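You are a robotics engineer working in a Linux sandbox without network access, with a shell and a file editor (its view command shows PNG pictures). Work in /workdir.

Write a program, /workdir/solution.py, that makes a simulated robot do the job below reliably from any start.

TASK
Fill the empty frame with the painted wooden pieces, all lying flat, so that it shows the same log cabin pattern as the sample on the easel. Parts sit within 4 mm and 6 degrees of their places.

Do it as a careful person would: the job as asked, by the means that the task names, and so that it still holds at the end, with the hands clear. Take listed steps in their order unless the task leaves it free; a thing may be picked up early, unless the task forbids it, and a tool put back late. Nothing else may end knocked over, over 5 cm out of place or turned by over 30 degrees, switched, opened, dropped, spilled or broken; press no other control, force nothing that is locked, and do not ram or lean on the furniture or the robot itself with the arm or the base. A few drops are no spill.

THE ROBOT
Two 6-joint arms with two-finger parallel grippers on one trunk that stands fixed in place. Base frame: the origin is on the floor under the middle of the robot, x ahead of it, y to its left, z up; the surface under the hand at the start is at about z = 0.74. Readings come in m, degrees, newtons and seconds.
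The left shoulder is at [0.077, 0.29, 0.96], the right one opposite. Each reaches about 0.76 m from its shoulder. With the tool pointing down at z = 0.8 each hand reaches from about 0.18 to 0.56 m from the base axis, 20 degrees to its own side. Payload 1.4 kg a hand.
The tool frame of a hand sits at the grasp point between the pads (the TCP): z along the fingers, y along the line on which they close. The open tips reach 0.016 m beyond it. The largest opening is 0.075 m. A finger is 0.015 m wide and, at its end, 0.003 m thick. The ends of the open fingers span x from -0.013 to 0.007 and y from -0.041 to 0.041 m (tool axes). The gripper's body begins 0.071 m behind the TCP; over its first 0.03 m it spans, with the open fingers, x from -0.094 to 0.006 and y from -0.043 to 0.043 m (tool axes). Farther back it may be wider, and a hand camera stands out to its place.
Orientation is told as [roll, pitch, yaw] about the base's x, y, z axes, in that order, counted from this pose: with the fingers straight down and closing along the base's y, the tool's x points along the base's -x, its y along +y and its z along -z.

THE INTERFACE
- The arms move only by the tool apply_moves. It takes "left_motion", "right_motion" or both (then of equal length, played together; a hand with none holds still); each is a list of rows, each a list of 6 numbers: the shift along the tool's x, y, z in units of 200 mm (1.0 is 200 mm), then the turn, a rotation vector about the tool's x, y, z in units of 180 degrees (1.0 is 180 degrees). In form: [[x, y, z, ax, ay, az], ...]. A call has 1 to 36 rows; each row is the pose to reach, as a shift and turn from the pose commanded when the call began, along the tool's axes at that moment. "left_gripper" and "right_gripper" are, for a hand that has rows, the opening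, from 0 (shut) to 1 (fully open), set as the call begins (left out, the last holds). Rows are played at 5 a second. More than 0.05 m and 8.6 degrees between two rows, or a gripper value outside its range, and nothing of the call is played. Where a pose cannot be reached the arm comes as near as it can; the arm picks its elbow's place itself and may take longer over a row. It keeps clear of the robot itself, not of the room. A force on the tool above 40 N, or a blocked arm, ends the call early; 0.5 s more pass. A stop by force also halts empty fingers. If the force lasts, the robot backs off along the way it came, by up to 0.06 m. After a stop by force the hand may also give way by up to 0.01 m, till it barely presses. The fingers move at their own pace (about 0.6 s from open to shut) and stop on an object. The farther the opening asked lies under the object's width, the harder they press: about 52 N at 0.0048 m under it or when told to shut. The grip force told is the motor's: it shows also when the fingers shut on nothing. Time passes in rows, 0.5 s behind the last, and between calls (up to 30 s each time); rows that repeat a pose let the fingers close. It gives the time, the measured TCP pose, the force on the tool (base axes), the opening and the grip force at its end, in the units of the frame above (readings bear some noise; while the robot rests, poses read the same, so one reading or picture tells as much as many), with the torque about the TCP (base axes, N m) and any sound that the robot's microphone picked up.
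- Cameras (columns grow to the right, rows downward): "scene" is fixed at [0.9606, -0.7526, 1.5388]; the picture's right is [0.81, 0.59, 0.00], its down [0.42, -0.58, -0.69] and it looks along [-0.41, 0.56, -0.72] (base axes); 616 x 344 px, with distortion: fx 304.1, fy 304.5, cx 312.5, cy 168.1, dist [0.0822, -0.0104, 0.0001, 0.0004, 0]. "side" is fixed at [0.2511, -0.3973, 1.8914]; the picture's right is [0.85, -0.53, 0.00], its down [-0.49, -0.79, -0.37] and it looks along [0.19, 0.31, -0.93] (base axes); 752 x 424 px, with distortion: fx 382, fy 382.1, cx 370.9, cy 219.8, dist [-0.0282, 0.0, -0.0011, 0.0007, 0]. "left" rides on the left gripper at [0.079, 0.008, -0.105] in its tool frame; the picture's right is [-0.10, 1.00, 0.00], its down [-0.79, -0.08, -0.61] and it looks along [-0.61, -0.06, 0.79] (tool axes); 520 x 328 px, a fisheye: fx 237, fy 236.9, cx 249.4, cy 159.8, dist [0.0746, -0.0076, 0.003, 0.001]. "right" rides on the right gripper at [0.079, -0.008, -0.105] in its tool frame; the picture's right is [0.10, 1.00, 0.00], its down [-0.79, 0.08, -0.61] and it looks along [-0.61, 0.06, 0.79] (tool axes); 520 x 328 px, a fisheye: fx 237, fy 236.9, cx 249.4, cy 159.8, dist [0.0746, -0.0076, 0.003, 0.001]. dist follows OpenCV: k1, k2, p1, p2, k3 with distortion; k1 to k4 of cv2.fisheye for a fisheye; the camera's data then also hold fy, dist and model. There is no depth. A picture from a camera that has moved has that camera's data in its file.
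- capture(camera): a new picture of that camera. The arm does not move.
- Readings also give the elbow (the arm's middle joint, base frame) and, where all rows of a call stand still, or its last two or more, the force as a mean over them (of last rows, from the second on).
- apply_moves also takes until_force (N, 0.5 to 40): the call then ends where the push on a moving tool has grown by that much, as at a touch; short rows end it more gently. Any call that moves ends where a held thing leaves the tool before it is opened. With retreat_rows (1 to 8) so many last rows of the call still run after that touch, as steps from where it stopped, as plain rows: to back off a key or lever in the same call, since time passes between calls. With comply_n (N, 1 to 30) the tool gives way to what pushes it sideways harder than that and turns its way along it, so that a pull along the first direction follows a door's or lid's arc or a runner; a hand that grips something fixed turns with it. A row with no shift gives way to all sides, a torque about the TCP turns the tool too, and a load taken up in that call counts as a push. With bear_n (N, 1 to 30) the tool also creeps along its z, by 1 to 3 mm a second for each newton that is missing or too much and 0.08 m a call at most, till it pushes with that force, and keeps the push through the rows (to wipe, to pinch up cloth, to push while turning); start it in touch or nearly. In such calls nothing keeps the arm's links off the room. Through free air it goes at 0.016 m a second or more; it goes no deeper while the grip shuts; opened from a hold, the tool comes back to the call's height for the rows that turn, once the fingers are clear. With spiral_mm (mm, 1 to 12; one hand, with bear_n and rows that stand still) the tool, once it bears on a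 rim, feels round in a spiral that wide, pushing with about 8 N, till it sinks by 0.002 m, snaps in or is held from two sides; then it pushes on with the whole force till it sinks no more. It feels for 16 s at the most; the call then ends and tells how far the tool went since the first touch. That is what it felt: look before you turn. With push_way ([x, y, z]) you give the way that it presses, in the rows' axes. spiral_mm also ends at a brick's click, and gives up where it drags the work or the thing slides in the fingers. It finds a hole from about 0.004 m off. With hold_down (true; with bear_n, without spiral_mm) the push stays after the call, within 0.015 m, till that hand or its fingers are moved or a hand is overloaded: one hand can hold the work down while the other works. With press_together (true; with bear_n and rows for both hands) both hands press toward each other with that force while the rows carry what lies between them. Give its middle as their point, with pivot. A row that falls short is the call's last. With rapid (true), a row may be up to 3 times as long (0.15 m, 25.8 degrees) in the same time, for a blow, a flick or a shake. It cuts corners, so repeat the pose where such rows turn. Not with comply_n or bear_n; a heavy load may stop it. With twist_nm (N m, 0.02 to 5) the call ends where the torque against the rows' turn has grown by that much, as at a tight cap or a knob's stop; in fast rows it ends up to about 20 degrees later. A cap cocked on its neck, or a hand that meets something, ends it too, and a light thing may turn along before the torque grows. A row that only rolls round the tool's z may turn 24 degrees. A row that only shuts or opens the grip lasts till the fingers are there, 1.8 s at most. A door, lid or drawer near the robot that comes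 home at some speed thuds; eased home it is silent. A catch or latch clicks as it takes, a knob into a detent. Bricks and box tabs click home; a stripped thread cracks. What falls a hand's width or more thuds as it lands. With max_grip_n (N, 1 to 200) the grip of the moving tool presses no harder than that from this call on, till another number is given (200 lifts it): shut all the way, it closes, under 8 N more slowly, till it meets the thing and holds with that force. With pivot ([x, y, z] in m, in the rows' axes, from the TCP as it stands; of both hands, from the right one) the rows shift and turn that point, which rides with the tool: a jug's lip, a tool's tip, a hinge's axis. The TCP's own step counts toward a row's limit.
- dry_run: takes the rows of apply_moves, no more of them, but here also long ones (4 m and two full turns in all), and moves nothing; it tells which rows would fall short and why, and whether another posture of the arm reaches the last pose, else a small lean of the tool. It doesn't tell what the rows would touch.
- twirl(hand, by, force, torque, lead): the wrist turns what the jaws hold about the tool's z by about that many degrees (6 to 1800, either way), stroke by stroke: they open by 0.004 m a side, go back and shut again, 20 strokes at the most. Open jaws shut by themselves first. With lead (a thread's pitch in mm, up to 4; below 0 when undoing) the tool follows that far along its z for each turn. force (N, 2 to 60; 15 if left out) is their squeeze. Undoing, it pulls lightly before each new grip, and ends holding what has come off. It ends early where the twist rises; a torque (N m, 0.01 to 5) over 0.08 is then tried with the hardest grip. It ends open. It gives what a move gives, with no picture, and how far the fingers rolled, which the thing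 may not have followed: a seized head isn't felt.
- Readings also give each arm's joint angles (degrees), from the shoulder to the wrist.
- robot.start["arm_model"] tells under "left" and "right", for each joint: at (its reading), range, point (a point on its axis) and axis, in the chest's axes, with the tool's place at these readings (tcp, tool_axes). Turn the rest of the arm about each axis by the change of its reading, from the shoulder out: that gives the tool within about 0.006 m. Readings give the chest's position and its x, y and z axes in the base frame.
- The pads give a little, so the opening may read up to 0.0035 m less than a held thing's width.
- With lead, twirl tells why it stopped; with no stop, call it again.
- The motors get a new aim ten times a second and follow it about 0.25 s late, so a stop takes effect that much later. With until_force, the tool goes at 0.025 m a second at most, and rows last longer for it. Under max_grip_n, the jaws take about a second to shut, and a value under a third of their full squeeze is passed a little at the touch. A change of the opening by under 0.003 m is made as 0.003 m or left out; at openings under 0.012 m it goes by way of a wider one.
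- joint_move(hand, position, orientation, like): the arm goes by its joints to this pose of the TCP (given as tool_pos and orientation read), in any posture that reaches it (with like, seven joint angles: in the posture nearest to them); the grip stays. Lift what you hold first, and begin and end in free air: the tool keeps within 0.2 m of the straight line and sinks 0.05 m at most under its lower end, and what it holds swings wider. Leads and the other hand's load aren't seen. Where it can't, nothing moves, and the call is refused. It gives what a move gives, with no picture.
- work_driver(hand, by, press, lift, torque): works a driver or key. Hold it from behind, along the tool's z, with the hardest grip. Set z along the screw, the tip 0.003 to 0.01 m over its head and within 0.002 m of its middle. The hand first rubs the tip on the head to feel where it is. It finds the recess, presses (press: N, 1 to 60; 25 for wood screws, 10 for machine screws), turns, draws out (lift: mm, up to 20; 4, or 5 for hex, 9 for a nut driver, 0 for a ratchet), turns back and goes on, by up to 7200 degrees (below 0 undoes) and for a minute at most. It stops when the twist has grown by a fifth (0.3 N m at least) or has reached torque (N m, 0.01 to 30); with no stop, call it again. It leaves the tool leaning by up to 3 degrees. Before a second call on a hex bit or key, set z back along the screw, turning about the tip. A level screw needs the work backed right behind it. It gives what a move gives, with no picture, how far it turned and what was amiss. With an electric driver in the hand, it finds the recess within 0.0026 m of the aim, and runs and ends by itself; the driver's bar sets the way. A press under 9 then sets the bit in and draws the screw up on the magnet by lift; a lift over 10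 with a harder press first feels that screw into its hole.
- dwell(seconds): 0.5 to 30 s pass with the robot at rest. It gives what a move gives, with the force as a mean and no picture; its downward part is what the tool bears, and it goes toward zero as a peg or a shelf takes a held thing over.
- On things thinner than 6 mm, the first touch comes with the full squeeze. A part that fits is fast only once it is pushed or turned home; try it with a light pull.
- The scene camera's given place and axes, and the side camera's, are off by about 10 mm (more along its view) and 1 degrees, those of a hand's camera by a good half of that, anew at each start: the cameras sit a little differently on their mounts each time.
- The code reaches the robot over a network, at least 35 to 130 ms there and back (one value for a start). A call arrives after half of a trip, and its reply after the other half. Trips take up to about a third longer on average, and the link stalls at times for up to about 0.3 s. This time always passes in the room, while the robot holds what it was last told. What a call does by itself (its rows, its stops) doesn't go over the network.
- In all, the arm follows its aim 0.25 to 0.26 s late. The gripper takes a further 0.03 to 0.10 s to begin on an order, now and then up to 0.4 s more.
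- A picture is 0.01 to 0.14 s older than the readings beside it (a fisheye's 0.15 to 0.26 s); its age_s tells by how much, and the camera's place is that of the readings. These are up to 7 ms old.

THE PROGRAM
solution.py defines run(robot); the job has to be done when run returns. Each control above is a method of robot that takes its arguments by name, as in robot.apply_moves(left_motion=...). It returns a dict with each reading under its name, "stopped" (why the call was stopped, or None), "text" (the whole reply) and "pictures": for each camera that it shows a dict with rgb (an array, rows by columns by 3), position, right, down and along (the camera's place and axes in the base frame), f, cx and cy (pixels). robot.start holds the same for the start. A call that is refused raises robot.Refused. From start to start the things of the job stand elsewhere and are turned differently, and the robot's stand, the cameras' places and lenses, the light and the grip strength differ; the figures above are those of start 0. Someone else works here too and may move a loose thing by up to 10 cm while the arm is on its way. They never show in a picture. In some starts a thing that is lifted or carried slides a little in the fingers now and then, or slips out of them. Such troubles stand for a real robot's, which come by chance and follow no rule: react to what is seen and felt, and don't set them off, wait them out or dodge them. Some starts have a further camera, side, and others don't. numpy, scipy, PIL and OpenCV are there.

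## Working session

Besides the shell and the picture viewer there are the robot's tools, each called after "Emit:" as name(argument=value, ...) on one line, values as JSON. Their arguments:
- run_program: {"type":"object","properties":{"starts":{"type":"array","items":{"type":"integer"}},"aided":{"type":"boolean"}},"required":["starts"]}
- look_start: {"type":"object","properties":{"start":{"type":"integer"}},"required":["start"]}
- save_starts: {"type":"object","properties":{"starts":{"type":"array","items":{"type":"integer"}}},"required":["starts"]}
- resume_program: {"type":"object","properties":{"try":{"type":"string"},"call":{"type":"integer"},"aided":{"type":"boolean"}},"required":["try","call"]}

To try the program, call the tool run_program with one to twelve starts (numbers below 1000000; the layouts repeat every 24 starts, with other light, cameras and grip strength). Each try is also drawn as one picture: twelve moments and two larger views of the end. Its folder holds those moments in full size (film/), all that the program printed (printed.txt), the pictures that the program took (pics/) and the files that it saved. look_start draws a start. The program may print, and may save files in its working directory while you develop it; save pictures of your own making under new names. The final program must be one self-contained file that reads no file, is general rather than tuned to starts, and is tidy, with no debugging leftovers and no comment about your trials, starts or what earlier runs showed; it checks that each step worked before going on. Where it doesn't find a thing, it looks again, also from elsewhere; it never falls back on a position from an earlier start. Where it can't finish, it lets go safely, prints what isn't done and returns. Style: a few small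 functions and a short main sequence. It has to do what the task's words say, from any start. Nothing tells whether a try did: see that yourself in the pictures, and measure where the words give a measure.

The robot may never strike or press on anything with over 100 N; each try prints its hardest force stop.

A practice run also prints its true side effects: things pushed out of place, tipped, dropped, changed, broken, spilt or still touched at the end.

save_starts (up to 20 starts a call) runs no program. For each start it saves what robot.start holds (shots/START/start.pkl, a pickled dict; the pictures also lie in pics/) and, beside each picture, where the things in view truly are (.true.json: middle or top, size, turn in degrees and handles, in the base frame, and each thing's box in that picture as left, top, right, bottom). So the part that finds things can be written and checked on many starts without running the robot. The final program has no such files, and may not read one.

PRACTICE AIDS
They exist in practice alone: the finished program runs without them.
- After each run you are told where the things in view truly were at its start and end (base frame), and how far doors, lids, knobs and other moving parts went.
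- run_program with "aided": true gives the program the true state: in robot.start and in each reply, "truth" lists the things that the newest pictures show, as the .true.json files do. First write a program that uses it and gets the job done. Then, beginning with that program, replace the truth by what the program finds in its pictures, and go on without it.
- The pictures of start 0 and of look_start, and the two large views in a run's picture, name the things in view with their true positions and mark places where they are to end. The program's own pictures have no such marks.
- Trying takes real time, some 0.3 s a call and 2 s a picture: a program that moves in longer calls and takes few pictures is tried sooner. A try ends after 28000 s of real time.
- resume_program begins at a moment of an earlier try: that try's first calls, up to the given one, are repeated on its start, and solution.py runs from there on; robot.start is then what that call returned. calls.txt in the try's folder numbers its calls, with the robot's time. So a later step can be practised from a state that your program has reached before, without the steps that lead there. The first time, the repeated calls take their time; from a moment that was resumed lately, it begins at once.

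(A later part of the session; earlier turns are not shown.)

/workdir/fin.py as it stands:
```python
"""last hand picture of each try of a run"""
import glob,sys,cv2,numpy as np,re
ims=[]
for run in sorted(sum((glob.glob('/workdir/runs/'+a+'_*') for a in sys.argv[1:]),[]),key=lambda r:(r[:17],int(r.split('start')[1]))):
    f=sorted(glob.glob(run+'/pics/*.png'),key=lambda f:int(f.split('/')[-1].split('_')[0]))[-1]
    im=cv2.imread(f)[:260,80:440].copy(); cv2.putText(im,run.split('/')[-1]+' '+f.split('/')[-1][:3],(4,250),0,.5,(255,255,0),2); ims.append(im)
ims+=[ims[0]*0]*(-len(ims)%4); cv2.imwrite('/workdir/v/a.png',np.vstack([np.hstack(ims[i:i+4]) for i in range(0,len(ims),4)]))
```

Emit:
run_program(starts=[72,49,50,51,52,53,54,57,61,63,68,69])

```text
start 72: the program ran to its end; ended at 1435 s after 891 calls; force stops 0; side effects: none; picture: runs/029_start72/film.png
truly, at the start (base frame, m): empty frame middle [0.483, -0.151, 0.747], turned 179.0 degrees; red wooden square middle [0.427, 0.007, 0.749], turned -127.0 degrees; white wooden strip middle [0.558, -0.508, 0.749], turned -44.0 degrees; white wooden strip middle [0.505, 0.035, 0.749], turned -19.0 degrees; green wooden strip middle [0.294, 0.014, 0.749], turned 48.0 degrees; green wooden strip middle [0.46, 0.349, 0.749], turned -97.0 degrees; yellow wooden strip middle [0.327, 0.178, 0.749], turned -20.0 degrees; yellow wooden strip middle [0.526, -0.399, 0.749], turned -106.0 degrees; blue wooden strip middle [0.605, 0.385, 0.749], turned 80.0 degrees; blue wooden strip middle [0.424, -0.347, 0.749], turned 69.0 degrees; pink wooden strip middle [0.691, -0.086, 0.749], turned -43.0 degrees; pink wooden strip middle [0.547, -0.611, 0.749], turned 128.0 degrees; purple wooden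 strip middle [0.548, 0.163, 0.749], turned 116.0 degrees; purple wooden strip middle [0.692, -0.181, 0.749], turned -9.0 degrees; cream wooden strip middle [0.69, 0.155, 0.749], turned -153.0 degrees; cream wooden strip middle [0.57, -0.3, 0.749], turned -6.0 degrees
truly, at the end (base frame, m): empty frame middle [0.49, -0.142, 0.747], turned 178.0 degrees; red wooden square middle [0.492, -0.14, 0.755], turned -92.0 degrees; white wooden strip middle [0.519, -0.141, 0.755], turned 88.0 degrees; white wooden strip middle [0.5, -0.168, 0.755], turned -2.0 degrees; green wooden strip middle [0.465, -0.149, 0.755], turned 88.0 degrees; green wooden strip middle [0.493, -0.114, 0.755], turned -2.0 degrees; yellow wooden strip middle [0.537, -0.142, 0.755], turned -92.0 degrees; yellow wooden strip middle [0.5, -0.186, 0.755], turned 178.0 degrees; blue wooden strip middle [0.447, -0.149, 0.755], turned -92.0 degrees; blue wooden strip middle [0.493, -0.096, 0.755], turned -2.0 degrees; pink wooden strip middle [0.555, -0.143, 0.755], turned -92.0 degrees; pink wooden strip middle [0.499, -0.204, 0.755], turned 178.0 degrees; purple wooden strip middle [0.429, -0.148, 0.755], turned 88.0 degrees; purple wooden strip middle [0.494, -0.078, 0.755], turned -2.0 degrees; cream wooden strip middle [0.572, -0.143, 0.755], turned -92.0 degrees; cream wooden strip middle [0.498, -0.223, 0.755], turned -2.0 degrees

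start 49: the program ran to its end; ended at 1229 s after 739 calls; force stops 0; side effects: none; picture: runs/029_start49/film.png
truly, at the start (base frame, m): empty frame middle [0.569, -0.139, 0.747], turned 11.0 degrees; red wooden square middle [0.31, 0.06, 0.749], turned -125.0 degrees; white wooden strip middle [0.322, -0.182, 0.749], turned -141.0 degrees; white wooden strip middle [0.566, 0.069, 0.749], turned -141.0 degrees; green wooden strip middle [0.313, 0.2, 0.749], turned -22.0 degrees; green wooden strip middle [0.499, 0.038, 0.749], turned -98.0 degrees; yellow wooden strip middle [0.372, 0.119, 0.749], turned -83.0 degrees; yellow wooden strip middle [0.449, -0.612, 0.749], turned -85.0 degrees; blue wooden strip middle [0.375, -0.052, 0.749], turned -119.0 degrees; blue wooden strip middle [0.665, -0.357, 0.749], turned 155.0 degrees; pink wooden strip middle [0.33, -0.3, 0.749], turned -69.0 degrees; pink wooden strip middle [0.323, -0.503, 0.749], turned 113.0 degrees; purple wooden strip middle [0.507, 0.351, 0.749], turned -57.0 degrees; purple wooden strip middle [0.476, -0.434, 0.749], turned 0.0 degrees; cream wooden strip middle [0.506, 0.193, 0.749], turned 138.0 degrees; cream wooden strip middle [0.464, -0.334, 0.749], turned 35.0 degrees
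truly, at the end (base frame, m): empty frame middle [0.576, -0.134, 0.747], turned 11.0 degrees; red wooden square middle [0.577, -0.132, 0.755], turned -169.0 degrees; white wooden strip middle [0.604, -0.127, 0.755], turned 101.0 degrees; white wooden strip middle [0.591, -0.156, 0.755], turned -169.0 degrees; green wooden strip middle [0.552, -0.145, 0.755], turned -79.0 degrees; green wooden strip middle [0.572, -0.105, 0.755], turned -169.0 degrees; yellow wooden strip middle [0.621, -0.123, 0.755], turned -79.0 degrees; yellow wooden strip middle [0.594, -0.174, 0.755], turned 11.0 degrees; blue wooden strip middle [0.535, -0.149, 0.755], turned -79.0 degrees; blue wooden strip middle [0.569, -0.088, 0.755], turned -169.0 degrees; pink wooden strip middle [0.639, -0.12, 0.755], turned -79.0 degrees; pink wooden strip middle [0.598, -0.192, 0.755], turned -169.0 degrees; purple wooden strip middle [0.517, -0.153, 0.755], turned -79.0 degrees; purple wooden strip middle [0.565, -0.07, 0.755], turned 11.0 degrees; cream wooden strip middle [0.656, -0.118, 0.755], turned 101.0 degrees; cream wooden strip middle [0.601, -0.211, 0.755], turned 11.0 degrees

start 50: the program ran to its end; ended at 1252 s after 698 calls; force stops 0; side effects: none; picture: runs/029_start50/film.png
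truly, at the start (base frame, m): empty frame middle [0.529, 0.042, 0.747], turned -88.0 degrees; red wooden square middle [0.707, 0.439, 0.749], turned -52.0 degrees; white wooden strip middle [0.281, -0.157, 0.749], turned -87.0 degrees; white wooden strip middle [0.606, 0.289, 0.749], turned -19.0 degrees; green wooden strip middle [0.589, 0.504, 0.749], turned -64.0 degrees; green wooden strip middle [0.615, 0.437, 0.749], turned -8.0 degrees; yellow wooden strip middle [0.51, 0.334, 0.749], turned -158.0 degrees; yellow wooden strip middle [0.299, -0.271, 0.749], turned 139.0 degrees; blue wooden strip middle [0.359, 0.545, 0.749], turned -90.0 degrees; blue wooden strip middle [0.308, -0.05, 0.749], turned -18.0 degrees; pink wooden strip middle [0.286, 0.074, 0.749], turned 132.0 degrees; pink wooden strip middle [0.581, -0.418, 0.749], turned -36.0 degrees; purple wooden strip middle [0.27, 0.31, 0.749], turned -108.0 degrees; purple wooden strip middle [0.644, -0.231, 0.749], turned -110.0 degrees; cream wooden strip middle [0.455, 0.45, 0.749], turned 119.0 degrees; cream wooden strip middle [0.47, -0.162, 0.749], turned -45.0 degrees
truly, at the end (base frame, m): empty frame middle [0.531, 0.043, 0.747], turned -88.0 degrees; red wooden square middle [0.533, 0.044, 0.755], turned -88.0 degrees; white wooden strip middle [0.56, 0.045, 0.755], turned -88.0 degrees; white wooden strip middle [0.543, 0.017, 0.755], turned 2.0 degrees; green wooden strip middle [0.506, 0.034, 0.755], turned 92.0 degrees; green wooden strip middle [0.531, 0.071, 0.755], turned 2.0 degrees; yellow wooden strip middle [0.577, 0.046, 0.755], turned 92.0 degrees; yellow wooden strip middle [0.543, -0.001, 0.755], turned -178.0 degrees; blue wooden strip middle [0.488, 0.033, 0.755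], turned 92.0 degrees; blue wooden strip middle [0.531, 0.089, 0.755], turned 2.0 degrees; pink wooden strip middle [0.595, 0.046, 0.755], turned -88.0 degrees; pink wooden strip middle [0.544, -0.019, 0.755], turned 2.0 degrees; purple wooden strip middle [0.47, 0.033, 0.755], turned 92.0 degrees; purple wooden strip middle [0.53, 0.107, 0.755], turned 2.0 degrees; cream wooden strip middle [0.613, 0.047, 0.755], turned 92.0 degrees; cream wooden strip middle [0.545, -0.037, 0.755], turned 2.0 degrees

start 51: the program ran to its end; ended at 804 s after 513 calls; force stops 0; side effects: none; picture: runs/029_start51/film.png
truly, at the start (base frame, m): empty frame middle [0.381, -0.044, 0.747], turned -92.0 degrees; red wooden square middle [0.671, 0.177, 0.749], turned 91.0 degrees; white wooden strip middle [0.446, -0.353, 0.749], turned -56.0 degrees; white wooden strip middle [0.557, -0.144, 0.749], turned 26.0 degrees; green wooden strip middle [0.395, 0.431, 0.749], turned -94.0 degrees; green wooden strip middle [0.488, 0.407, 0.749], turned -27.0 degrees; yellow wooden strip middle [0.376, 0.138, 0.749], turned 57.0 degrees; yellow wooden strip middle [0.693, -0.266, 0.749], turned 30.0 degrees; blue wooden strip middle [0.528, 0.321, 0.749], turned 37.0 degrees; blue wooden strip middle [0.456, -0.262, 0.749], turned -177.0 degrees; pink wooden strip middle [0.687, -0.178, 0.749], turned 178.0 degrees; pink wooden strip middle [0.461, -0.521, 0.749], turned 22.0 degrees; purple wooden strip middle [0.511, 0.213, 0.749], turned -15.0 degrees; purple wooden strip middle [0.328, -0.27, 0.749], turned -60.0 degrees; cream wooden strip middle [0.319, 0.253, 0.749], turned 144.0 degrees; cream wooden strip middle [0.475, -0.2, 0.749], turned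 -8.0 degrees
truly, at the end (base frame, m): empty frame middle [0.381, -0.044, 0.747], turned -92.0 degrees; red wooden square middle [0.383, -0.042, 0.755], turned 88.0 degrees; white wooden strip middle [0.41, -0.043, 0.755], turned 88.0 degrees; white wooden strip middle [0.391, -0.069, 0.755], turned -2.0 degrees; green wooden strip middle [0.355, -0.05, 0.755], turned 88.0 degrees; green wooden strip middle [0.384, -0.015, 0.755], turned -2.0 degrees; yellow wooden strip middle [0.428, -0.044, 0.755], turned -92.0 degrees; yellow wooden strip middle [0.39, -0.088, 0.755], turned -2.0 degrees; blue wooden strip middle [0.337, -0.05, 0.755], turned -92.0 degrees; blue wooden strip middle [0.384, 0.003, 0.755], turned 178.0 degrees; pink wooden strip middle [0.446, -0.044, 0.755], turned -92.0 degrees; pink wooden strip middle [0.389, -0.106, 0.755], turned -2.0 degrees; purple wooden strip middle [0.319, -0.05, 0.755], turned -92.0 degrees; purple wooden strip middle [0.384, 0.02, 0.755], turned -2.0 degrees; cream wooden strip middle [0.463, -0.045, 0.755], turned 88.0 degrees; cream wooden strip middle [0.388, -0.124, 0.755], turned -2.0 degrees

start 52: the program ran to its end; ended at 1013 s after 630 calls; force stops 0; side effects: none; picture: runs/029_start52/film.png
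truly, at the start (base frame, m): empty frame middle [0.498, -0.141, 0.747], turned -88.0 degrees; red wooden square middle [0.572, 0.018, 0.749], turned -40.0 degrees; white wooden strip middle [0.258, -0.439, 0.749], turned 97.0 degrees; white wooden strip middle [0.567, 0.255, 0.749], turned 77.0 degrees; green wooden strip middle [0.247, 0.014, 0.749], turned 112.0 degrees; green wooden strip middle [0.465, 0.313, 0.749], turned 109.0 degrees; yellow wooden strip middle [0.415, 0.09, 0.749], turned 90.0 degrees; yellow wooden strip middle [0.397, -0.492, 0.749], turned -33.0 degrees; blue wooden strip middle [0.446, 0.229, 0.749], turned -175.0 degrees; blue wooden strip middle [0.334, -0.338, 0.749], turned 167.0 degrees; pink wooden strip middle [0.455, -0.306, 0.749], turned -31.0 degrees; pink wooden strip middle [0.556, -0.597, 0.749], turned -86.0 degrees; purple wooden strip middle [0.562, 0.131, 0.749], turned -180.0 degrees; purple wooden strip middle [0.606, -0.457, 0.749], turned 139.0 degrees; cream wooden strip middle [0.346, 0.324, 0.749], turned -24.0 degrees; cream wooden strip middle [0.611, -0.32, 0.749], turned 168.0 degrees
truly, at the end (base frame, m): empty frame middle [0.507, -0.134, 0.747], turned -88.0 degrees; red wooden square middle [0.508, -0.132, 0.755], turned -88.0 degrees; white wooden strip middle [0.535, -0.131, 0.755], turned -88.0 degrees; white wooden strip middle [0.518, -0.159, 0.755], turned -178.0 degrees; green wooden strip middle [0.482, -0.142, 0.755], turned 92.0 degrees; green wooden strip middle [0.507, -0.105, 0.755], turned -178.0 degrees; yellow wooden strip middle [0.553, -0.13, 0.755], turned 92.0 degrees; yellow wooden strip middle [0.519, -0.177, 0.755], turned 2.0 degrees; blue wooden strip middle [0.463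, -0.145, 0.755], turned -88.0 degrees; blue wooden strip middle [0.504, -0.088, 0.755], turned -178.0 degrees; pink wooden strip middle [0.571, -0.13, 0.755], turned -88.0 degrees; pink wooden strip middle [0.518, -0.196, 0.755], turned 3.0 degrees; purple wooden strip middle [0.444, -0.144, 0.755], turned 93.0 degrees; purple wooden strip middle [0.504, -0.07, 0.755], turned -178.0 degrees; cream wooden strip middle [0.589, -0.129, 0.755], turned 92.0 degrees; cream wooden strip middle [0.519, -0.214, 0.755], turned -177.0 degrees

start 53: the program ran to its end; ended at 843 s after 517 calls; force stops 0; side effects: none; picture: runs/029_start53/film.png
truly, at the start (base frame, m): empty frame middle [0.409, 0.043, 0.747], turned -176.0 degrees; red wooden square middle [0.613, 0.128, 0.749], turned -108.0 degrees; white wooden strip middle [0.379, -0.2, 0.749], turned -74.0 degrees; white wooden strip middle [0.64, 0.353, 0.749], turned 76.0 degrees; green wooden strip middle [0.563, 0.277, 0.749], turned -144.0 degrees; green wooden strip middle [0.734, 0.381, 0.749], turned 171.0 degrees; yellow wooden strip middle [0.401, 0.308, 0.749], turned 55.0 degrees; yellow wooden strip middle [0.466, -0.248, 0.749], turned 151.0 degrees; blue wooden strip middle [0.297, 0.489, 0.749], turned -170.0 degrees; blue wooden strip middle [0.418, -0.49, 0.749], turned -140.0 degrees; pink wooden strip middle [0.719, -0.267, 0.749], turned -123.0 degrees; pink wooden strip middle [0.43, -0.41, 0.749], turned 3.0 degrees; purple wooden strip middle [0.494, 0.307, 0.749], turned -84.0 degrees; purple wooden strip middle [0.547, -0.158, 0.749], turned -152.0 degrees; cream wooden strip middle [0.311, 0.3, 0.749], turned 92.0 degrees; cream wooden strip middle [0.626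, 0.002, 0.749], turned 106.0 degrees
truly, at the end (base frame, m): empty frame middle [0.411, 0.044, 0.747], turned -176.0 degrees; red wooden square middle [0.412, 0.046, 0.755], turned -176.0 degrees; white wooden strip middle [0.439, 0.048, 0.755], turned -86.0 degrees; white wooden strip middle [0.423, 0.02, 0.755], turned -176.0 degrees; green wooden strip middle [0.385, 0.035, 0.755], turned 93.0 degrees; green wooden strip middle [0.411, 0.073, 0.755], turned -176.0 degrees; yellow wooden strip middle [0.457, 0.049, 0.755], turned -86.0 degrees; yellow wooden strip middle [0.423, 0.002, 0.755], turned -176.0 degrees; blue wooden strip middle [0.368, 0.034, 0.755], turned 93.0 degrees; blue wooden strip middle [0.409, 0.091, 0.755], turned -176.0 degrees; pink wooden strip middle [0.475, 0.05, 0.755], turned -86.0 degrees; pink wooden strip middle [0.425, -0.016, 0.755], turned 4.0 degrees; purple wooden strip middle [0.35, 0.033, 0.755], turned 93.0 degrees; purple wooden strip middle [0.407, 0.109, 0.755], turned -176.0 degrees; cream wooden strip middle [0.493, 0.051, 0.755], turned -86.0 degrees; cream wooden strip middle [0.426, -0.034, 0.755], turned -176.0 degrees

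start 54: the program ran to its end; ended at 1407 s after 761 calls; force stops 0; side effects: none; picture: runs/029_start54/film.png
truly, at the start (base frame, m): empty frame middle [0.544, -0.066, 0.747], turned -90.0 degrees; red wooden square middle [0.54, 0.106, 0.749], turned 154.0 degrees; white wooden strip middle [0.461, -0.204, 0.749], turned -36.0 degrees; white wooden strip middle [0.616, 0.201, 0.749], turned -122.0 degrees; green wooden strip middle [0.406, 0.349, 0.749], turned 174.0 degrees; green wooden strip middle [0.664, 0.341, 0.749], turned 16.0 degrees; yellow wooden strip middle [0.424, 0.112, 0.749], turned 140.0 degrees; yellow wooden strip middle [0.729, -0.338, 0.749], turned 102.0 degrees; blue wooden strip middle [0.516, 0.256, 0.749], turned -15.0 degrees; blue wooden strip middle [0.394, -0.102, 0.749], turned 102.0 degrees; pink wooden strip middle [0.719, -0.203, 0.749], turned 175.0 degrees; pink wooden strip middle [0.573, -0.469, 0.749], turned 6.0 degrees; purple wooden strip middle [0.526, 0.422, 0.749], turned 127.0 degrees; purple wooden strip middle [0.765, -0.442, 0.749], turned 167.0 degrees; cream wooden strip middle [0.748, 0.242, 0.749], turned -89.0 degrees; cream wooden strip middle [0.537, -0.321, 0.749], turned 11.0 degrees
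truly, at the end (base frame, m): empty frame middle [0.545, -0.065, 0.747], turned -90.0 degrees; red wooden square middle [0.547, -0.064, 0.755], turned -1.0 degrees; white wooden strip middle [0.574, -0.063, 0.755], turned -90.0 degrees; white wooden strip middle [0.555, -0.091, 0.755], turned 0.0 degrees; green wooden strip middle [0.519, -0.073, 0.755], turned -91.0 degrees; green wooden strip middle [0.546, -0.036, 0.755], turned 0.0 degrees; yellow wooden strip middle [0.591, -0.064, 0.755], turned 90.0 degrees; yellow wooden strip middle [0.555, -0.109, 0.755], turned 180.0 degrees; blue wooden strip middle [0.501, -0.072, 0.755], turned -90.0 degrees; blue wooden strip middle [0.547, -0.018, 0.755], turned 0.0 degrees; pink wooden strip middle [0.609, -0.064, 0.755], turned -90.0 degrees; pink wooden strip middle [0.555, -0.126, 0.755], turned 0.0 degrees; purple wooden strip middle [0.483, -0.072, 0.755], turned 90.0 degrees; purple wooden strip middle [0.547, -0.001, 0.755], turned 0.0 degrees; cream wooden strip middle [0.627, -0.064, 0.755], turned 90.0 degrees; cream wooden strip middle [0.554, -0.145, 0.755], turned -1.0 degrees

start 57: the program ran to its end; ended at 2013 s after 1136 calls; force stops 0; side effects: none; picture: runs/029_start57/film.png
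truly, at the start (base frame, m): empty frame middle [0.55, -0.001, 0.747], turned -91.0 degrees; red wooden square middle [0.374, 0.049, 0.749], turned 144.0 degrees; white wooden strip middle [0.632, -0.154, 0.749], turned -47.0 degrees; white wooden strip middle [0.542, 0.505, 0.749], turned -32.0 degrees; green wooden strip middle [0.468, 0.265, 0.749], turned 150.0 degrees; green wooden strip middle [0.513, 0.164, 0.749], turned -96.0 degrees; yellow wooden strip middle [0.647, 0.208, 0.749], turned 56.0 degrees; yellow wooden strip middle [0.357, -0.365, 0.749], turned -58.0 degrees; blue wooden strip middle [0.423, 0.526, 0.749], turned -107.0 degrees; blue wooden strip middle [0.755, -0.24, 0.749], turned -80.0 degrees; pink wooden strip middle [0.594, -0.316, 0.749], turned 81.0 degrees; pink wooden strip middle [0.476, -0.386, 0.749], turned -81.0 degrees; purple wooden strip middle [0.349, 0.348, 0.749], turned 89.0 degrees; purple wooden strip middle [0.525, -0.338, 0.749], turned -96.0 degrees; cream wooden strip middle [0.54, 0.445, 0.749], turned 1.0 degrees; cream wooden strip middle [0.467, -0.185, 0.749], turned -162.0 degrees
truly, at the end (base frame, m): empty frame middle [0.552, 0.003, 0.747], turned -91.0 degrees; red wooden square middle [0.553, 0.005, 0.755], turned 179.0 degrees; white wooden strip middle [0.58, 0.004, 0.755], turned -91.0 degrees; white wooden strip middle [0.561, -0.022, 0.755], turned -1.0 degrees; green wooden strip middle [0.526, -0.004, 0.755], turned 89.0 degrees; green wooden strip middle [0.553, 0.032, 0.755], turned -1.0 degrees; yellow wooden strip middle [0.598, 0.004, 0.755], turned -91.0 degrees; yellow wooden strip middle [0.561, -0.041, 0.755], turned -1.0 degrees; blue wooden strip middle [0.508, -0.003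, 0.755], turned 89.0 degrees; blue wooden strip middle [0.554, 0.05, 0.755], turned 179.0 degrees; pink wooden strip middle [0.616, 0.003, 0.755], turned 89.0 degrees; pink wooden strip middle [0.56, -0.059, 0.755], turned -1.0 degrees; purple wooden strip middle [0.49, -0.003, 0.755], turned -91.0 degrees; purple wooden strip middle [0.554, 0.067, 0.755], turned 179.0 degrees; cream wooden strip middle [0.634, 0.003, 0.755], turned -91.0 degrees; cream wooden strip middle [0.56, -0.077, 0.755], turned 179.0 degrees
tion.py", line 1732, in g
    r = f(w, *a, **k)
  File "solution.py", line 1558, in push
    if approach(world, arm, piece, start, 0.0):
       ~~~~~~~~^^^^^^^^^^^^^^^^^^^^^^^^^^^^^^^
  File "solution.py", line 1425, in approach
    look(world, arm, piece)
    ~~~~^^^^^^^^^^^^^^^^^^^
  File "solution.py", line 1299, in look
    world.absorb(view, piece or held)
    ~~~~~~~~~~~~^^^^^^^^^^^^^^^^^^^^^
  File "solution.py", line 1695, in _absorb2
    if _N["look"] > 380: raise RuntimeError("too many looks")
                         ^^^^^^^^^^^^^^^^^^^^^^^^^^^^^^^^^^^^
RuntimeError: too many looks

start 61: the program ran to its end; ended at 1380 s after 776 calls; force stops 0; side effects: none; picture: runs/029_start61/film.png
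truly, at the start (base frame, m): empty frame middle [0.51, -0.07, 0.747], turned -90.0 degrees; red wooden square middle [0.399, 0.356, 0.749], turned 124.0 degrees; white wooden strip middle [0.44, -0.573, 0.749], turned 152.0 degrees; white wooden strip middle [0.488, 0.146, 0.749], turned -38.0 degrees; green wooden strip middle [0.289, 0.15, 0.749], turned 64.0 degrees; green wooden strip middle [0.627, 0.361, 0.749], turned -32.0 degrees; yellow wooden strip middle [0.293, 0.061, 0.749], turned -124.0 degrees; yellow wooden strip middle [0.532, -0.511, 0.749], turned 14.0 degrees; blue wooden strip middle [0.451, 0.271, 0.749], turned -127.0 degrees; blue wooden strip middle [0.349, -0.27, 0.749], turned 41.0 degrees; pink wooden strip middle [0.362, -0.401, 0.749], turned 143.0 degrees; pink wooden strip middle [0.572, -0.443, 0.749], turned 12.0 degrees; purple wooden strip middle [0.719, 0.125, 0.749], turned -129.0 degrees; purple wooden strip middle [0.534, -0.301, 0.749], turned -18.0 degrees; cream wooden strip middle [0.463, 0.075, 0.749], turned -3.0 degrees; cream wooden strip middle [0.716, -0.254, 0.749], turned 171.0 degrees
truly, at the end (base frame, m): empty frame middle [0.517, -0.065, 0.747], turned -89.0 degrees; red wooden square middle [0.518, -0.063, 0.755], turned 1.0 degrees; white wooden strip middle [0.545, -0.063, 0.755], turned -89.0 degrees; white wooden strip middle [0.528, -0.09, 0.755], turned -179.0 degrees; green wooden strip middle [0.491, -0.073, 0.755], turned 91.0 degrees; green wooden strip middle [0.518, -0.036, 0.755], turned 1.0 degrees; yellow wooden strip middle [0.563, -0.063, 0.755], turned 91.0 degrees; yellow wooden strip middle [0.528, -0.108, 0.755], turned 1.0 degrees; blue wooden strip middle [0.474, -0.073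, 0.755], turned 91.0 degrees; blue wooden strip middle [0.518, -0.018, 0.755], turned 1.0 degrees; pink wooden strip middle [0.581, -0.062, 0.755], turned 91.0 degrees; pink wooden strip middle [0.528, -0.126, 0.755], turned 1.0 degrees; purple wooden strip middle [0.456, -0.074, 0.755], turned 91.0 degrees; purple wooden strip middle [0.517, -0.001, 0.755], turned 1.0 degrees; cream wooden strip middle [0.599, -0.062, 0.755], turned 91.0 degrees; cream wooden strip middle [0.528, -0.144, 0.755], turned -179.0 degrees

start 63: the program ran to its end; ended at 821 s after 524 calls; force stops 0; side effects: none; picture: runs/029_start63/film.png
truly, at the start (base frame, m): empty frame middle [0.437, -0.395, 0.747], turned -134.0 degrees; red wooden square middle [0.617, -0.239, 0.749], turned 132.0 degrees; white wooden strip middle [0.312, -0.263, 0.749], turned 21.0 degrees; white wooden strip middle [0.623, -0.067, 0.749], turned 163.0 degrees; green wooden strip middle [0.718, -0.373, 0.749], turned -115.0 degrees; green wooden strip middle [0.762, -0.099, 0.749], turned -114.0 degrees; yellow wooden strip middle [0.493, -0.154, 0.749], turned -42.0 degrees; yellow wooden strip middle [0.389, -0.561, 0.749], turned 144.0 degrees; blue wooden strip middle [0.74, -0.041, 0.749], turned -124.0 degrees; blue wooden strip middle [0.132, -0.673, 0.749], turned 83.0 degrees; pink wooden strip middle [0.104, -0.485, 0.749], turned 27.0 degrees; pink wooden strip middle [0.187, -0.806, 0.749], turned -84.0 degrees; purple wooden strip middle [0.363, -0.071, 0.749], turned 163.0 degrees; purple wooden strip middle [0.199, -0.556, 0.749], turned -61.0 degrees; cream wooden strip middle [0.763, -0.222, 0.749], turned 47.0 degrees; cream wooden strip middle [0.24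, -0.496, 0.749], turned -42.0 degrees
truly, at the end (base frame, m): empty frame middle [0.437, -0.395, 0.747], turned -134.0 degrees; red wooden square middle [0.439, -0.395, 0.755], turned 46.0 degrees; white wooden strip middle [0.459, -0.414, 0.755], turned 46.0 degrees; white wooden strip middle [0.427, -0.42, 0.755], turned 136.0 degrees; green wooden strip middle [0.414, -0.382, 0.755], turned 46.0 degrees; green wooden strip middle [0.458, -0.375, 0.755], turned 136.0 degrees; yellow wooden strip middle [0.472, -0.426, 0.755], turned 46.0 degrees; yellow wooden strip middle [0.414, -0.433, 0.755], turned 136.0 degrees; blue wooden strip middle [0.401, -0.37, 0.755], turned -135.0 degrees; blue wooden strip middle [0.471, -0.362, 0.755], turned 136.0 degrees; pink wooden strip middle [0.484, -0.439, 0.755], turned -134.0 degrees; pink wooden strip middle [0.401, -0.446, 0.755], turned -44.0 degrees; purple wooden strip middle [0.388, -0.357, 0.755], turned -135.0 degrees; purple wooden strip middle [0.483, -0.349, 0.755], turned -44.0 degrees; cream wooden strip middle [0.497, -0.451, 0.755], turned 46.0 degrees; cream wooden strip middle [0.389, -0.458, 0.755], turned -44.0 degrees

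start 68: the program ran to its end; ended at 1236 s after 711 calls; force stops 0; side effects: none; picture: runs/029_start68/film.png
truly, at the start (base frame, m): empty frame middle [0.594, -0.075, 0.747], turned 94.0 degrees; red wooden square middle [0.522, 0.207, 0.749], turned -14.0 degrees; white wooden strip middle [0.606, -0.551, 0.749], turned -152.0 degrees; white wooden strip middle [0.508, 0.156, 0.749], turned -5.0 degrees; green wooden strip middle [0.593, 0.251, 0.749], turned -128.0 degrees; green wooden strip middle [0.519, 0.433, 0.749], turned -1.0 degrees; yellow wooden strip middle [0.49, 0.356, 0.749], turned 64.0 degrees; yellow wooden strip middle [0.354, -0.486, 0.749], turned -117.0 degrees; blue wooden strip middle [0.437, 0.186, 0.749], turned 105.0 degrees; blue wooden strip middle [0.404, -0.131, 0.749], turned -77.0 degrees; pink wooden strip middle [0.33, -0.367, 0.749], turned -129.0 degrees; pink wooden strip middle [0.486, -0.513, 0.749], turned -71.0 degrees; purple wooden strip middle [0.351, 0.074, 0.749], turned 113.0 degrees; purple wooden strip middle [0.395, -0.271, 0.749], turned -163.0 degrees; cream wooden strip middle [0.277, 0.239, 0.749], turned 100.0 degrees; cream wooden strip middle [0.572, -0.231, 0.749], turned 176.0 degrees
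truly, at the end (base frame, m): empty frame middle [0.595, -0.074, 0.747], turned 94.0 degrees; red wooden square middle [0.596, -0.073, 0.755], turned -86.0 degrees; white wooden strip middle [0.623, -0.071, 0.755], turned 94.0 degrees; white wooden strip middle [0.607, -0.099, 0.755], turned 3.0 degrees; green wooden strip middle [0.57, -0.083, 0.755], turned 93.0 degrees; green wooden strip middle [0.594, -0.046, 0.755], turned 4.0 degrees; yellow wooden strip middle [0.641, -0.07, 0.755], turned -86.0 degrees; yellow wooden strip middle [0.608, -0.117, 0.755], turned 4.0 degrees; blue wooden strip middle [0.552, -0.085, 0.755], turned 94.0 degrees; blue wooden strip middle [0.593, -0.028, 0.755], turned -176.0 degrees; pink wooden strip middle [0.659, -0.069, 0.755], turned 94.0 degrees; pink wooden strip middle [0.609, -0.135, 0.755], turned 3.0 degrees; purple wooden strip middle [0.534, -0.086, 0.755], turned -87.0 degrees; purple wooden strip middle [0.59, -0.01, 0.755], turned -176.0 degrees; cream wooden strip middle [0.676, -0.068, 0.755], turned 94.0 degrees; cream wooden strip middle [0.609, -0.154, 0.755], turned -176.0 degrees

start 69: the program ran to its end; ended at 1175 s after 792 calls; force stops 0; side effects: none; picture: runs/029_start69/film.png
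truly, at the start (base frame, m): empty frame middle [0.405, -0.079, 0.747], turned -3.0 degrees; red wooden square middle [0.601, -0.176, 0.749], turned 117.0 degrees; white wooden strip middle [0.459, -0.227, 0.749], turned 157.0 degrees; white wooden strip middle [0.532, 0.177, 0.749], turned -64.0 degrees; green wooden strip middle [0.57, 0.384, 0.749], turned 160.0 degrees; green wooden strip middle [0.543, 0.273, 0.749], turned -169.0 degrees; yellow wooden strip middle [0.62, 0.072, 0.749], turned 160.0 degrees; yellow wooden strip middle [0.235, -0.301, 0.749], turned -65.0 degrees; blue wooden strip middle [0.657, 0.194, 0.749], turned -1.0 degrees; blue wooden strip middle [0.623, -0.331, 0.749], turned -76.0 degrees; pink wooden strip middle [0.451, -0.373, 0.749], turned 10.0 degrees; pink wooden strip middle [0.297, -0.612, 0.749], turned -159.0 degrees; purple wooden strip middle [0.361, 0.122, 0.749], turned 70.0 degrees; purple wooden strip middle [0.484, -0.447, 0.749], turned 9.0 degrees; cream wooden strip middle [0.324, 0.37, 0.749], turned -154.0 degrees; cream wooden strip middle [0.367, -0.309, 0.749], turned 13.0 degrees
truly, at the end (base frame, m): empty frame middle [0.408, -0.079, 0.747], turned -3.0 degrees; red wooden square middle [0.409, -0.077, 0.755], turned 87.0 degrees; white wooden strip middle [0.436, -0.078, 0.755], turned -93.0 degrees; white wooden strip middle [0.417, -0.104, 0.755], turned -3.0 degrees; green wooden strip middle [0.382, -0.085, 0.755], turned 87.0 degrees; green wooden strip middle [0.41, -0.05, 0.755], turned 177.0 degrees; yellow wooden strip middle [0.454, -0.08, 0.755], turned 87.0 degrees; yellow wooden strip middle [0.416, -0.123, 0.755], turned -3.0 degrees; blue wooden strip middle [0.364, -0.084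, 0.755], turned -93.0 degrees; blue wooden strip middle [0.411, -0.032, 0.755], turned -3.0 degrees; pink wooden strip middle [0.472, -0.08, 0.755], turned 87.0 degrees; pink wooden strip middle [0.415, -0.141, 0.755], turned 177.0 degrees; purple wooden strip middle [0.346, -0.084, 0.755], turned 87.0 degrees; purple wooden strip middle [0.41, -0.015, 0.755], turned -3.0 degrees; cream wooden strip middle [0.49, -0.081, 0.755], turned 87.0 degrees; cream wooden strip middle [0.412, -0.159, 0.755], turned -3.0 degrees
```

```bash
cd /workdir && export OMP_NUM_THREADS=1 OPENBLAS_NUM_THREADS=1; python fin.py 029; N=2 ./ev.sh 029 | cut -c1-1700
```

```text
029_start49 l0 tea180: Pl(0,-22,-28) R Pr(-10,0,38) S[-4,-3;-0,-0 z1,9 r-5]>[-4,-4;1,0 z-2,7 r-0] nr31x-16[6,6;-2,-0]>[2,2;-1,1] | l18 cre144: Pl(0,0,9) R Pr(10,0,-2) S90[91,89;5,5] nr12x+45[50,50;4,4] nr24x+45[10,11;4,4] nr24x+19[-1,-1;3,3]>[-0,-1;4,4] nr24y+13. | l71 yel72: Pr(10,0,-20) S60[60,60;5,5] nr12x+45[20,21;2,2] nr12x+28[-2,-2;3,3]>[-1,-1;3,3] | l120 whi54: Pr(30,0,-24) S[-1,-1;3,4]>[1,1;4,4] nr12y+11[1,1;3,3] nr12y+11[1,1;2,3] | l176 pur126: Pl(0,0,-0) R Pr(0,0,-0) S.>[3,3;0,0] nr0x+10. | l203 tea162: Pr(20,0,14)!205 Pr(0,-12,-25) S.>[3,1;0,0 z6,6 r17] nr17x+12[2,1;2,2 z4,8 r17]>[1,0;0,0 z6,6 r16] nr16x+11[1,0;0,0 z4,6 r14]>[1,0;0,0 z6,6 r14] nr14x+11[1,1;2,2 z4,1 r10]>. | audit [] {end t 1228.9 cpu 95}
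029_start50 l7 cre144: Pl(-20,0,4) S50[50,50;2,2] nl24x+45[15,9;3,3] nr34x+22[0,5;3,3]>[-0,5;2,2] nl24x+12[-1,-1;3,3]>[-1,-1;2,2] | l158 tea162: Pr(-10,0,11) S[3,1;0,0 z2,5 r-9]>[3,1;2,2 z7,5 r-14] nl13x+12[1,1;2,2 z5,3 r-14]>[1,1;2,2 z5,6 r-14] nl14x+11[1,1;1,1 z5,6 r-18]>[1,1;1,1 z6,6 r-18] nl18x+12[2,1;0,0 z6,4 r-20]>[1,1;1,1 z6,4 r-19] nl19x+13[2,1;0,0 z6,4 r-21]>[2,2;1,1 z5,5 r-21] nl21x+14[2,2;0,0 z6,5 r-23]>[2,2;1,1 z5,5 r-23] nr33x+16[1,2;1,1 z4,5 r-22]>[1,1;1,1 z4,5 r-18] nr29x+14[0,0;0,0 z3,5 r-15]>[0,0;0,0 z7,5 r-11] Pr(-10,22,51) S. | audit [] {end t 1252.2 cpu 93}
029_start51 l14 pur144: Pr(0,0,9) S[-1,-1;-0,-0 z4,-1 r2]>. | l40 yel72: Pl(10,0,-11)!41 Pl(10,0,-11) S. | l121 cre162: Pr(0,0,9) S[5,5;-0,1]>[5,5;0,1] nr0x+12.>[3,3;1,1] nr0x+11.>[2,2;1,2] | audit [] {end t 803.8 cpu 58}
029_start52 l0 tea180: Pr(0,0,27) S[2,2;2,-0 z6,-1 r2]>[3,3;2,-1 z8,-0 r1] nr3x+15. | l25 pur144: Pr(-20,0,22) S[0,0;4,2] nr0y+11.>[0,0;1,2] | l167 cre162: Pr(-10,0,38) S[8,8;1,1]>[8,8;1,0] nr0x+15[4,5;1,1]>[6,6;1,1] nr0x+14.>[3,3;1,1] nr0x+12. | audit [] {end t 1013.1 cpu 80}
029_start53 audit [] {end t 843.3 cpu 56}
029_start54 l7 cre144: shovel52x-65? shovel44x-64? Pl(-20,-11,69) R Pr(-20,0,4)!21 find@21 shover0x+65? Pr(-10,0,2) S80[80,78;6,6] nr24x+45? nr24x+45[3,26;7,9] nr34x+30[-2,-0;7,7]>[-0,-1;6,6] nr24y+15. | l59 pin108: Pr(-40,0,55) R Pr(-20,0,22) S50[49,49;5,5] nr24x+45[10,13;4,4] nr24x+19[1,-1;4,4] nr12y+13. | l121 red36: Pl(-10,0,11) R Pr(0,10,-0) S[-0,-0;1,1 z4,4 r3]>. | l157 yel90: shover52x-64? Pr(-50,-14,47)!161 shover52x-63? Pr(-10,-22,15)!165 shover44x-54? find@169 Pr(-10,-12,15) R Pr(-10,0,38) S. | l189 pin126: Pr(10,0,-47) S.>[-0,-0;0,2] nr24y+9. | l207 cre162: Pr(10,0,-20) S[3,3;0,1]>[4,4;1,2] nr0x+11.>[2,2;1,2] | audit [] {end t 1407.2 cpu 86}
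029_start57 l12 cre144: Pl(30,0,-42) S90[90,90;3,3] nr24x+45[50,56;2,2] nr34x+45[16,22;2,3] nr34x+30. | l36 pin108: Pr(20,0,-31) S90[88,88;4,4] nr24x+45[54,54;2,2] nr24x+45[18,23;0,0] nr34x+30. | l52 blu108: shover52x-64? shover52x-63? shover34x-64? Pr(0,-12,16) R shovel0x+20? Pl(20,0,-13) S. | l120 red36: Pr(-30,0,6) S[-0,0;4,4]>[0,0;4,4] nr24y+11[-0,-0;3,4]>[-0,-0;3,2] nr24y+11[-0,-0;3,3]>[-0,-0;2,2] | l188 tea162: Pr(-10,0,11) S[4,3;2,3 z8,2 r0]>[4,2;3,3 z8,9 r3] nr3x+10[2,2;1,1 z8,6 r-9]>[2,1;3,3 z9,7 r-10] nr10y+11[3,3;0,0 z5,7 r-19]>[3,2;1,1 z6,7 r-19] nr30x+14[2,2;1,1 z5,6 r-20]>[2,2;1,1 z6,6 r-21] nr31x+14[1,2;1,1 z5,6 r-19]>[2,2;0,1 z6,5 r-21] nr31x+14[1,2;1,1 z5,6 r-20]>[2,2;1,1 z5,6 r-21] nr31x+15[2,2;1,1 z5,6 r-20]>[2,2;0,0 z6,5 r-21] nr31x+16[1,2;1,1 z4,6 r-20]>[2,2;1,1 z5,5 r-21]>[2,2;1,1 z6,5 r21] nr31 | audit ['teal162'] | l264 tea162:>[2,2;0,0 z5,5 r22] nr33x+13[2,3;1,1 z5,6 r23]>[3,2;1,1 z5,6 r26] nr36x+14[2,3;1,1 z5,5 r23]>[2,2;1,1 z5,5 r24] nl34x+14[4,0;-0,-0 z7,3 r22]>[0,-1;1,1 z6,1 r15] nr15x+11[3,2;3,3 z-0,8 r24]>[2,2;2,2 z4,6 r21] nr31x+14[1,1;3,3]>[1,1;1,1 z5,7 r17] nl27x+14[1,0;1,1 z5,5 r14]>[0,0;1,1 z6,6 r11] nl21x+12[1,1;1,1 z6,5 r14]>[0,0;1,1 z6,6 r11]>[0,0;1,1 z6,6 r12] nl22x+10[1,1;1,1 z6,5 r14]>[0,0;1,1 z6,6 r12] nl23x+
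029_start61 l7 cre144: Pr(-20,0,49)!9 find@9 Pr(-30,0,69) S40[40,40;3,3] nr24x+45[1,6;2,2] nr24x+13[-1,-0;2,2]>. | l73 gre72: Pl(-30,0,24) S.>[3,3;-1,-1] nl24x+11.>[2,2;-1,-0] | l147 pur126: shovel60x-62? find@151 Pl(40,-17,-64) R Pr(0,0,-0) S. | l164 cre162: Pr(-30,0,69) R Pr(-10,0,11) S[2,2;1,3 z-4,5 r21]>[4,4;2,3 z5,6 r19] nr19y+13[4,4;1,1 z7,6 r16]>[4,4;1,1 z6,6 r16] nr23y+12[4,4;1,1 z6,6 r19]>[3,3;1,2 z5,5 r21] nr21y+13[4,4;2,1 z7,4 r22]>[-1,-1;27,27]f0.4 Pr(0,-12,25)!197 find@198>[-9,-9;20,20]>. | l209 tea162: Pr(-20,0,49) S[3,-1;2,2 z-4,10 r2]>[4,1;-0,-0 z7,6 r-11] nr11x+12[0,0;4,4 z5,2 r-4]>. | audit ['cream162'] | l226 cre162:>[-4,-4;11,10] nr34y+23? find@233 nr35y+24[-3,-2;-2,2 z-13,5 r22] nr26y+13[-0,-0;2,2 z5,6 r22]>[0,0;1,2 z4,6 r21] nr21y+14. | audit [] {end t 1380.1 cpu 200}
029_start63 l48 gre72: shover60x-25? shover60x-24? shover60x-35? shover60x-64? shover60x-59? Pr(50,0,-29) R Pr(0,0,0) S. | l91 whi54: find@91 Pr(-30,0,15) S. | l100 gre54: shover52x-48? find@104 Pr(10,-22,-15) S. | audit [] {end t 820.5 cpu 57}
029_start68 l0 tea180: Pl(-30,0,33) S? S? R Pr(30,0,-42) S[5,5;3,1]>[0,0;2,1] nr24y+9. | l20 cre144: Pr(20,0,-49) S130[128,128;3,3 z4,2 r1] nr24x+45[95,93;2,2] nr24x+45[55,62;0,0] nr34x+45[22,21;1,1] nr34x+31. | l46 pin108: Pr(-10,0,20) S100[101,102;3,3] nr24x+45[69,60;3,3] nr24x+45[32,38;2,2] nr34x+44[3,-1;1,1] | l69 yel72: Pl(0,0,0) R Pr(-10,0,29) S80[77,77;2,2] nr24x+45[44,38;1,2] nr24x+45[10,12;2,2]>[9,11;1,1] nr34x+19[-2,-1;1,1]>. | l103 whi36: Pr(40,0,-19) R Pr(-10,0,11) S70[69,69;2,2] nr24x+45[43,29;3,6] nr24x+45[2,1;8,8] nr24y+17. | audit [] {end t 1236.3 cpu 78}
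029_start69 l7 cre144: Pl(0,0,0) {note swap cream144}!9 Pr(0,0,-9) {note swap cream144}!11 Pl(0,0,0) {note swap cream144}!13 Pr(0,0,-9) {note swap cream144}!15 shovel0y+25? Pl(0,0,0) {note swap cream144}!19 Pr(0,0,-9) {note swap cream144}!21 Pl(0,0,0) {note swap cream144}!23 Pr(0,0,-9) {note swap cream144}!25 shovel0y+25? Pl(0,0,0) {note swap cream144}!30 Pr(0,0,-9) {note swap cream144}!32 Pl(0,0,0) {note swap cream144}!34 Pr(0, | audit ['cream144', 'purple144', 'pink108', 'blue108', 'yellow72', 'green72', 'white36', 'red36', 'white54', 'green54', 'yellow90', 'blue90', 'pink126', 'purple126', 'cream162', 'teal162'] | l54 cre144: Pl(0,0,0) {note swap cream144}!56 Pr(0,0,-9) S[-0,0;1,2 z4,9 r2]>[0,-0;1,2 z-0,16 r3] Pr(0,0,-9) S? S? R Pr(-10,0,-34) S? R shover10x-50? Pr(20,0,-13)!84 Pr(20,0,-13) S? S? R {note swap cream144} Pl(0,0,0) R Pl(20,0,-67) S.>[1,-0;2,2] | l134 gre72: Pl(0,0,-27) S[-0,-0;4,5] nr0y+12[-0,-0;1,2]>[-1,-1;1,2] | l187 pin126: Pr(0,0,0)!189 Pr(0,0,0)!190 Pr(0,0,0)!191 Pr(0,0,0)!193 shover0y+25? Pr(0,0,0) S. | l210 cre162: Pr(0,0,-9) S[4,4;-0,0]>[4,4;0,1] nr0x+12.>[3,3;1,1] nr0x+11.>[2,2;2,1] | audit [] {end t 1174.9 cpu 84}
029_start72 l0 tea180: Pr(30,0,-87) R Pr(0,0,-18) S[2,2;-0,0 z6,-0 r1]>[2,2;-0,1 z8,0 r1] nr3x+13. | l147 pin126: Pr(-20,0,22) S.>[0,0;0,3] nr0y+10. | l165 cre162: Pr(-10,0,11) S[5,5;1,1] nr0x+13.>[4,4;1,1] nr0x+12.>[3,3;1,1] | l180 tea162: Pr(50,0,-59) R Pr(0,0,-9) S[1,1;1,1 z4,9 r-0]>[2,2;1,1 z7,8 r7] nr7x+9[2,2;1,1 z2,8 r15]>[1,1;1,1 z6,6 r16] nr15x+12[1,0;1,1 z3,7 r14]>[0,0;1,1 z6,4 r12] nr12x+11[1,1;0,0 z5,6 r18]>[2,1;0,0 z6,6 r18] nr18x+13[2,2;1,1 z6,6 r21]>[2,1;1,1 z5,6 r20] nr20x+14[2,2;1,1 z6,5 r22]>[2,2;1,1 z5,5 r23] nr34x+16[2,2;2,2 z5,5 r22]>[2,2;1,1 z5,5 r22] nr33x+16[2,2;1,1 z4,5 r22]>[2,2;1,1 z5,5 r22]>[2,1;1,1 z4,4 r21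] nr32 | audit [] {end t 1435.0 cpu 144}
```

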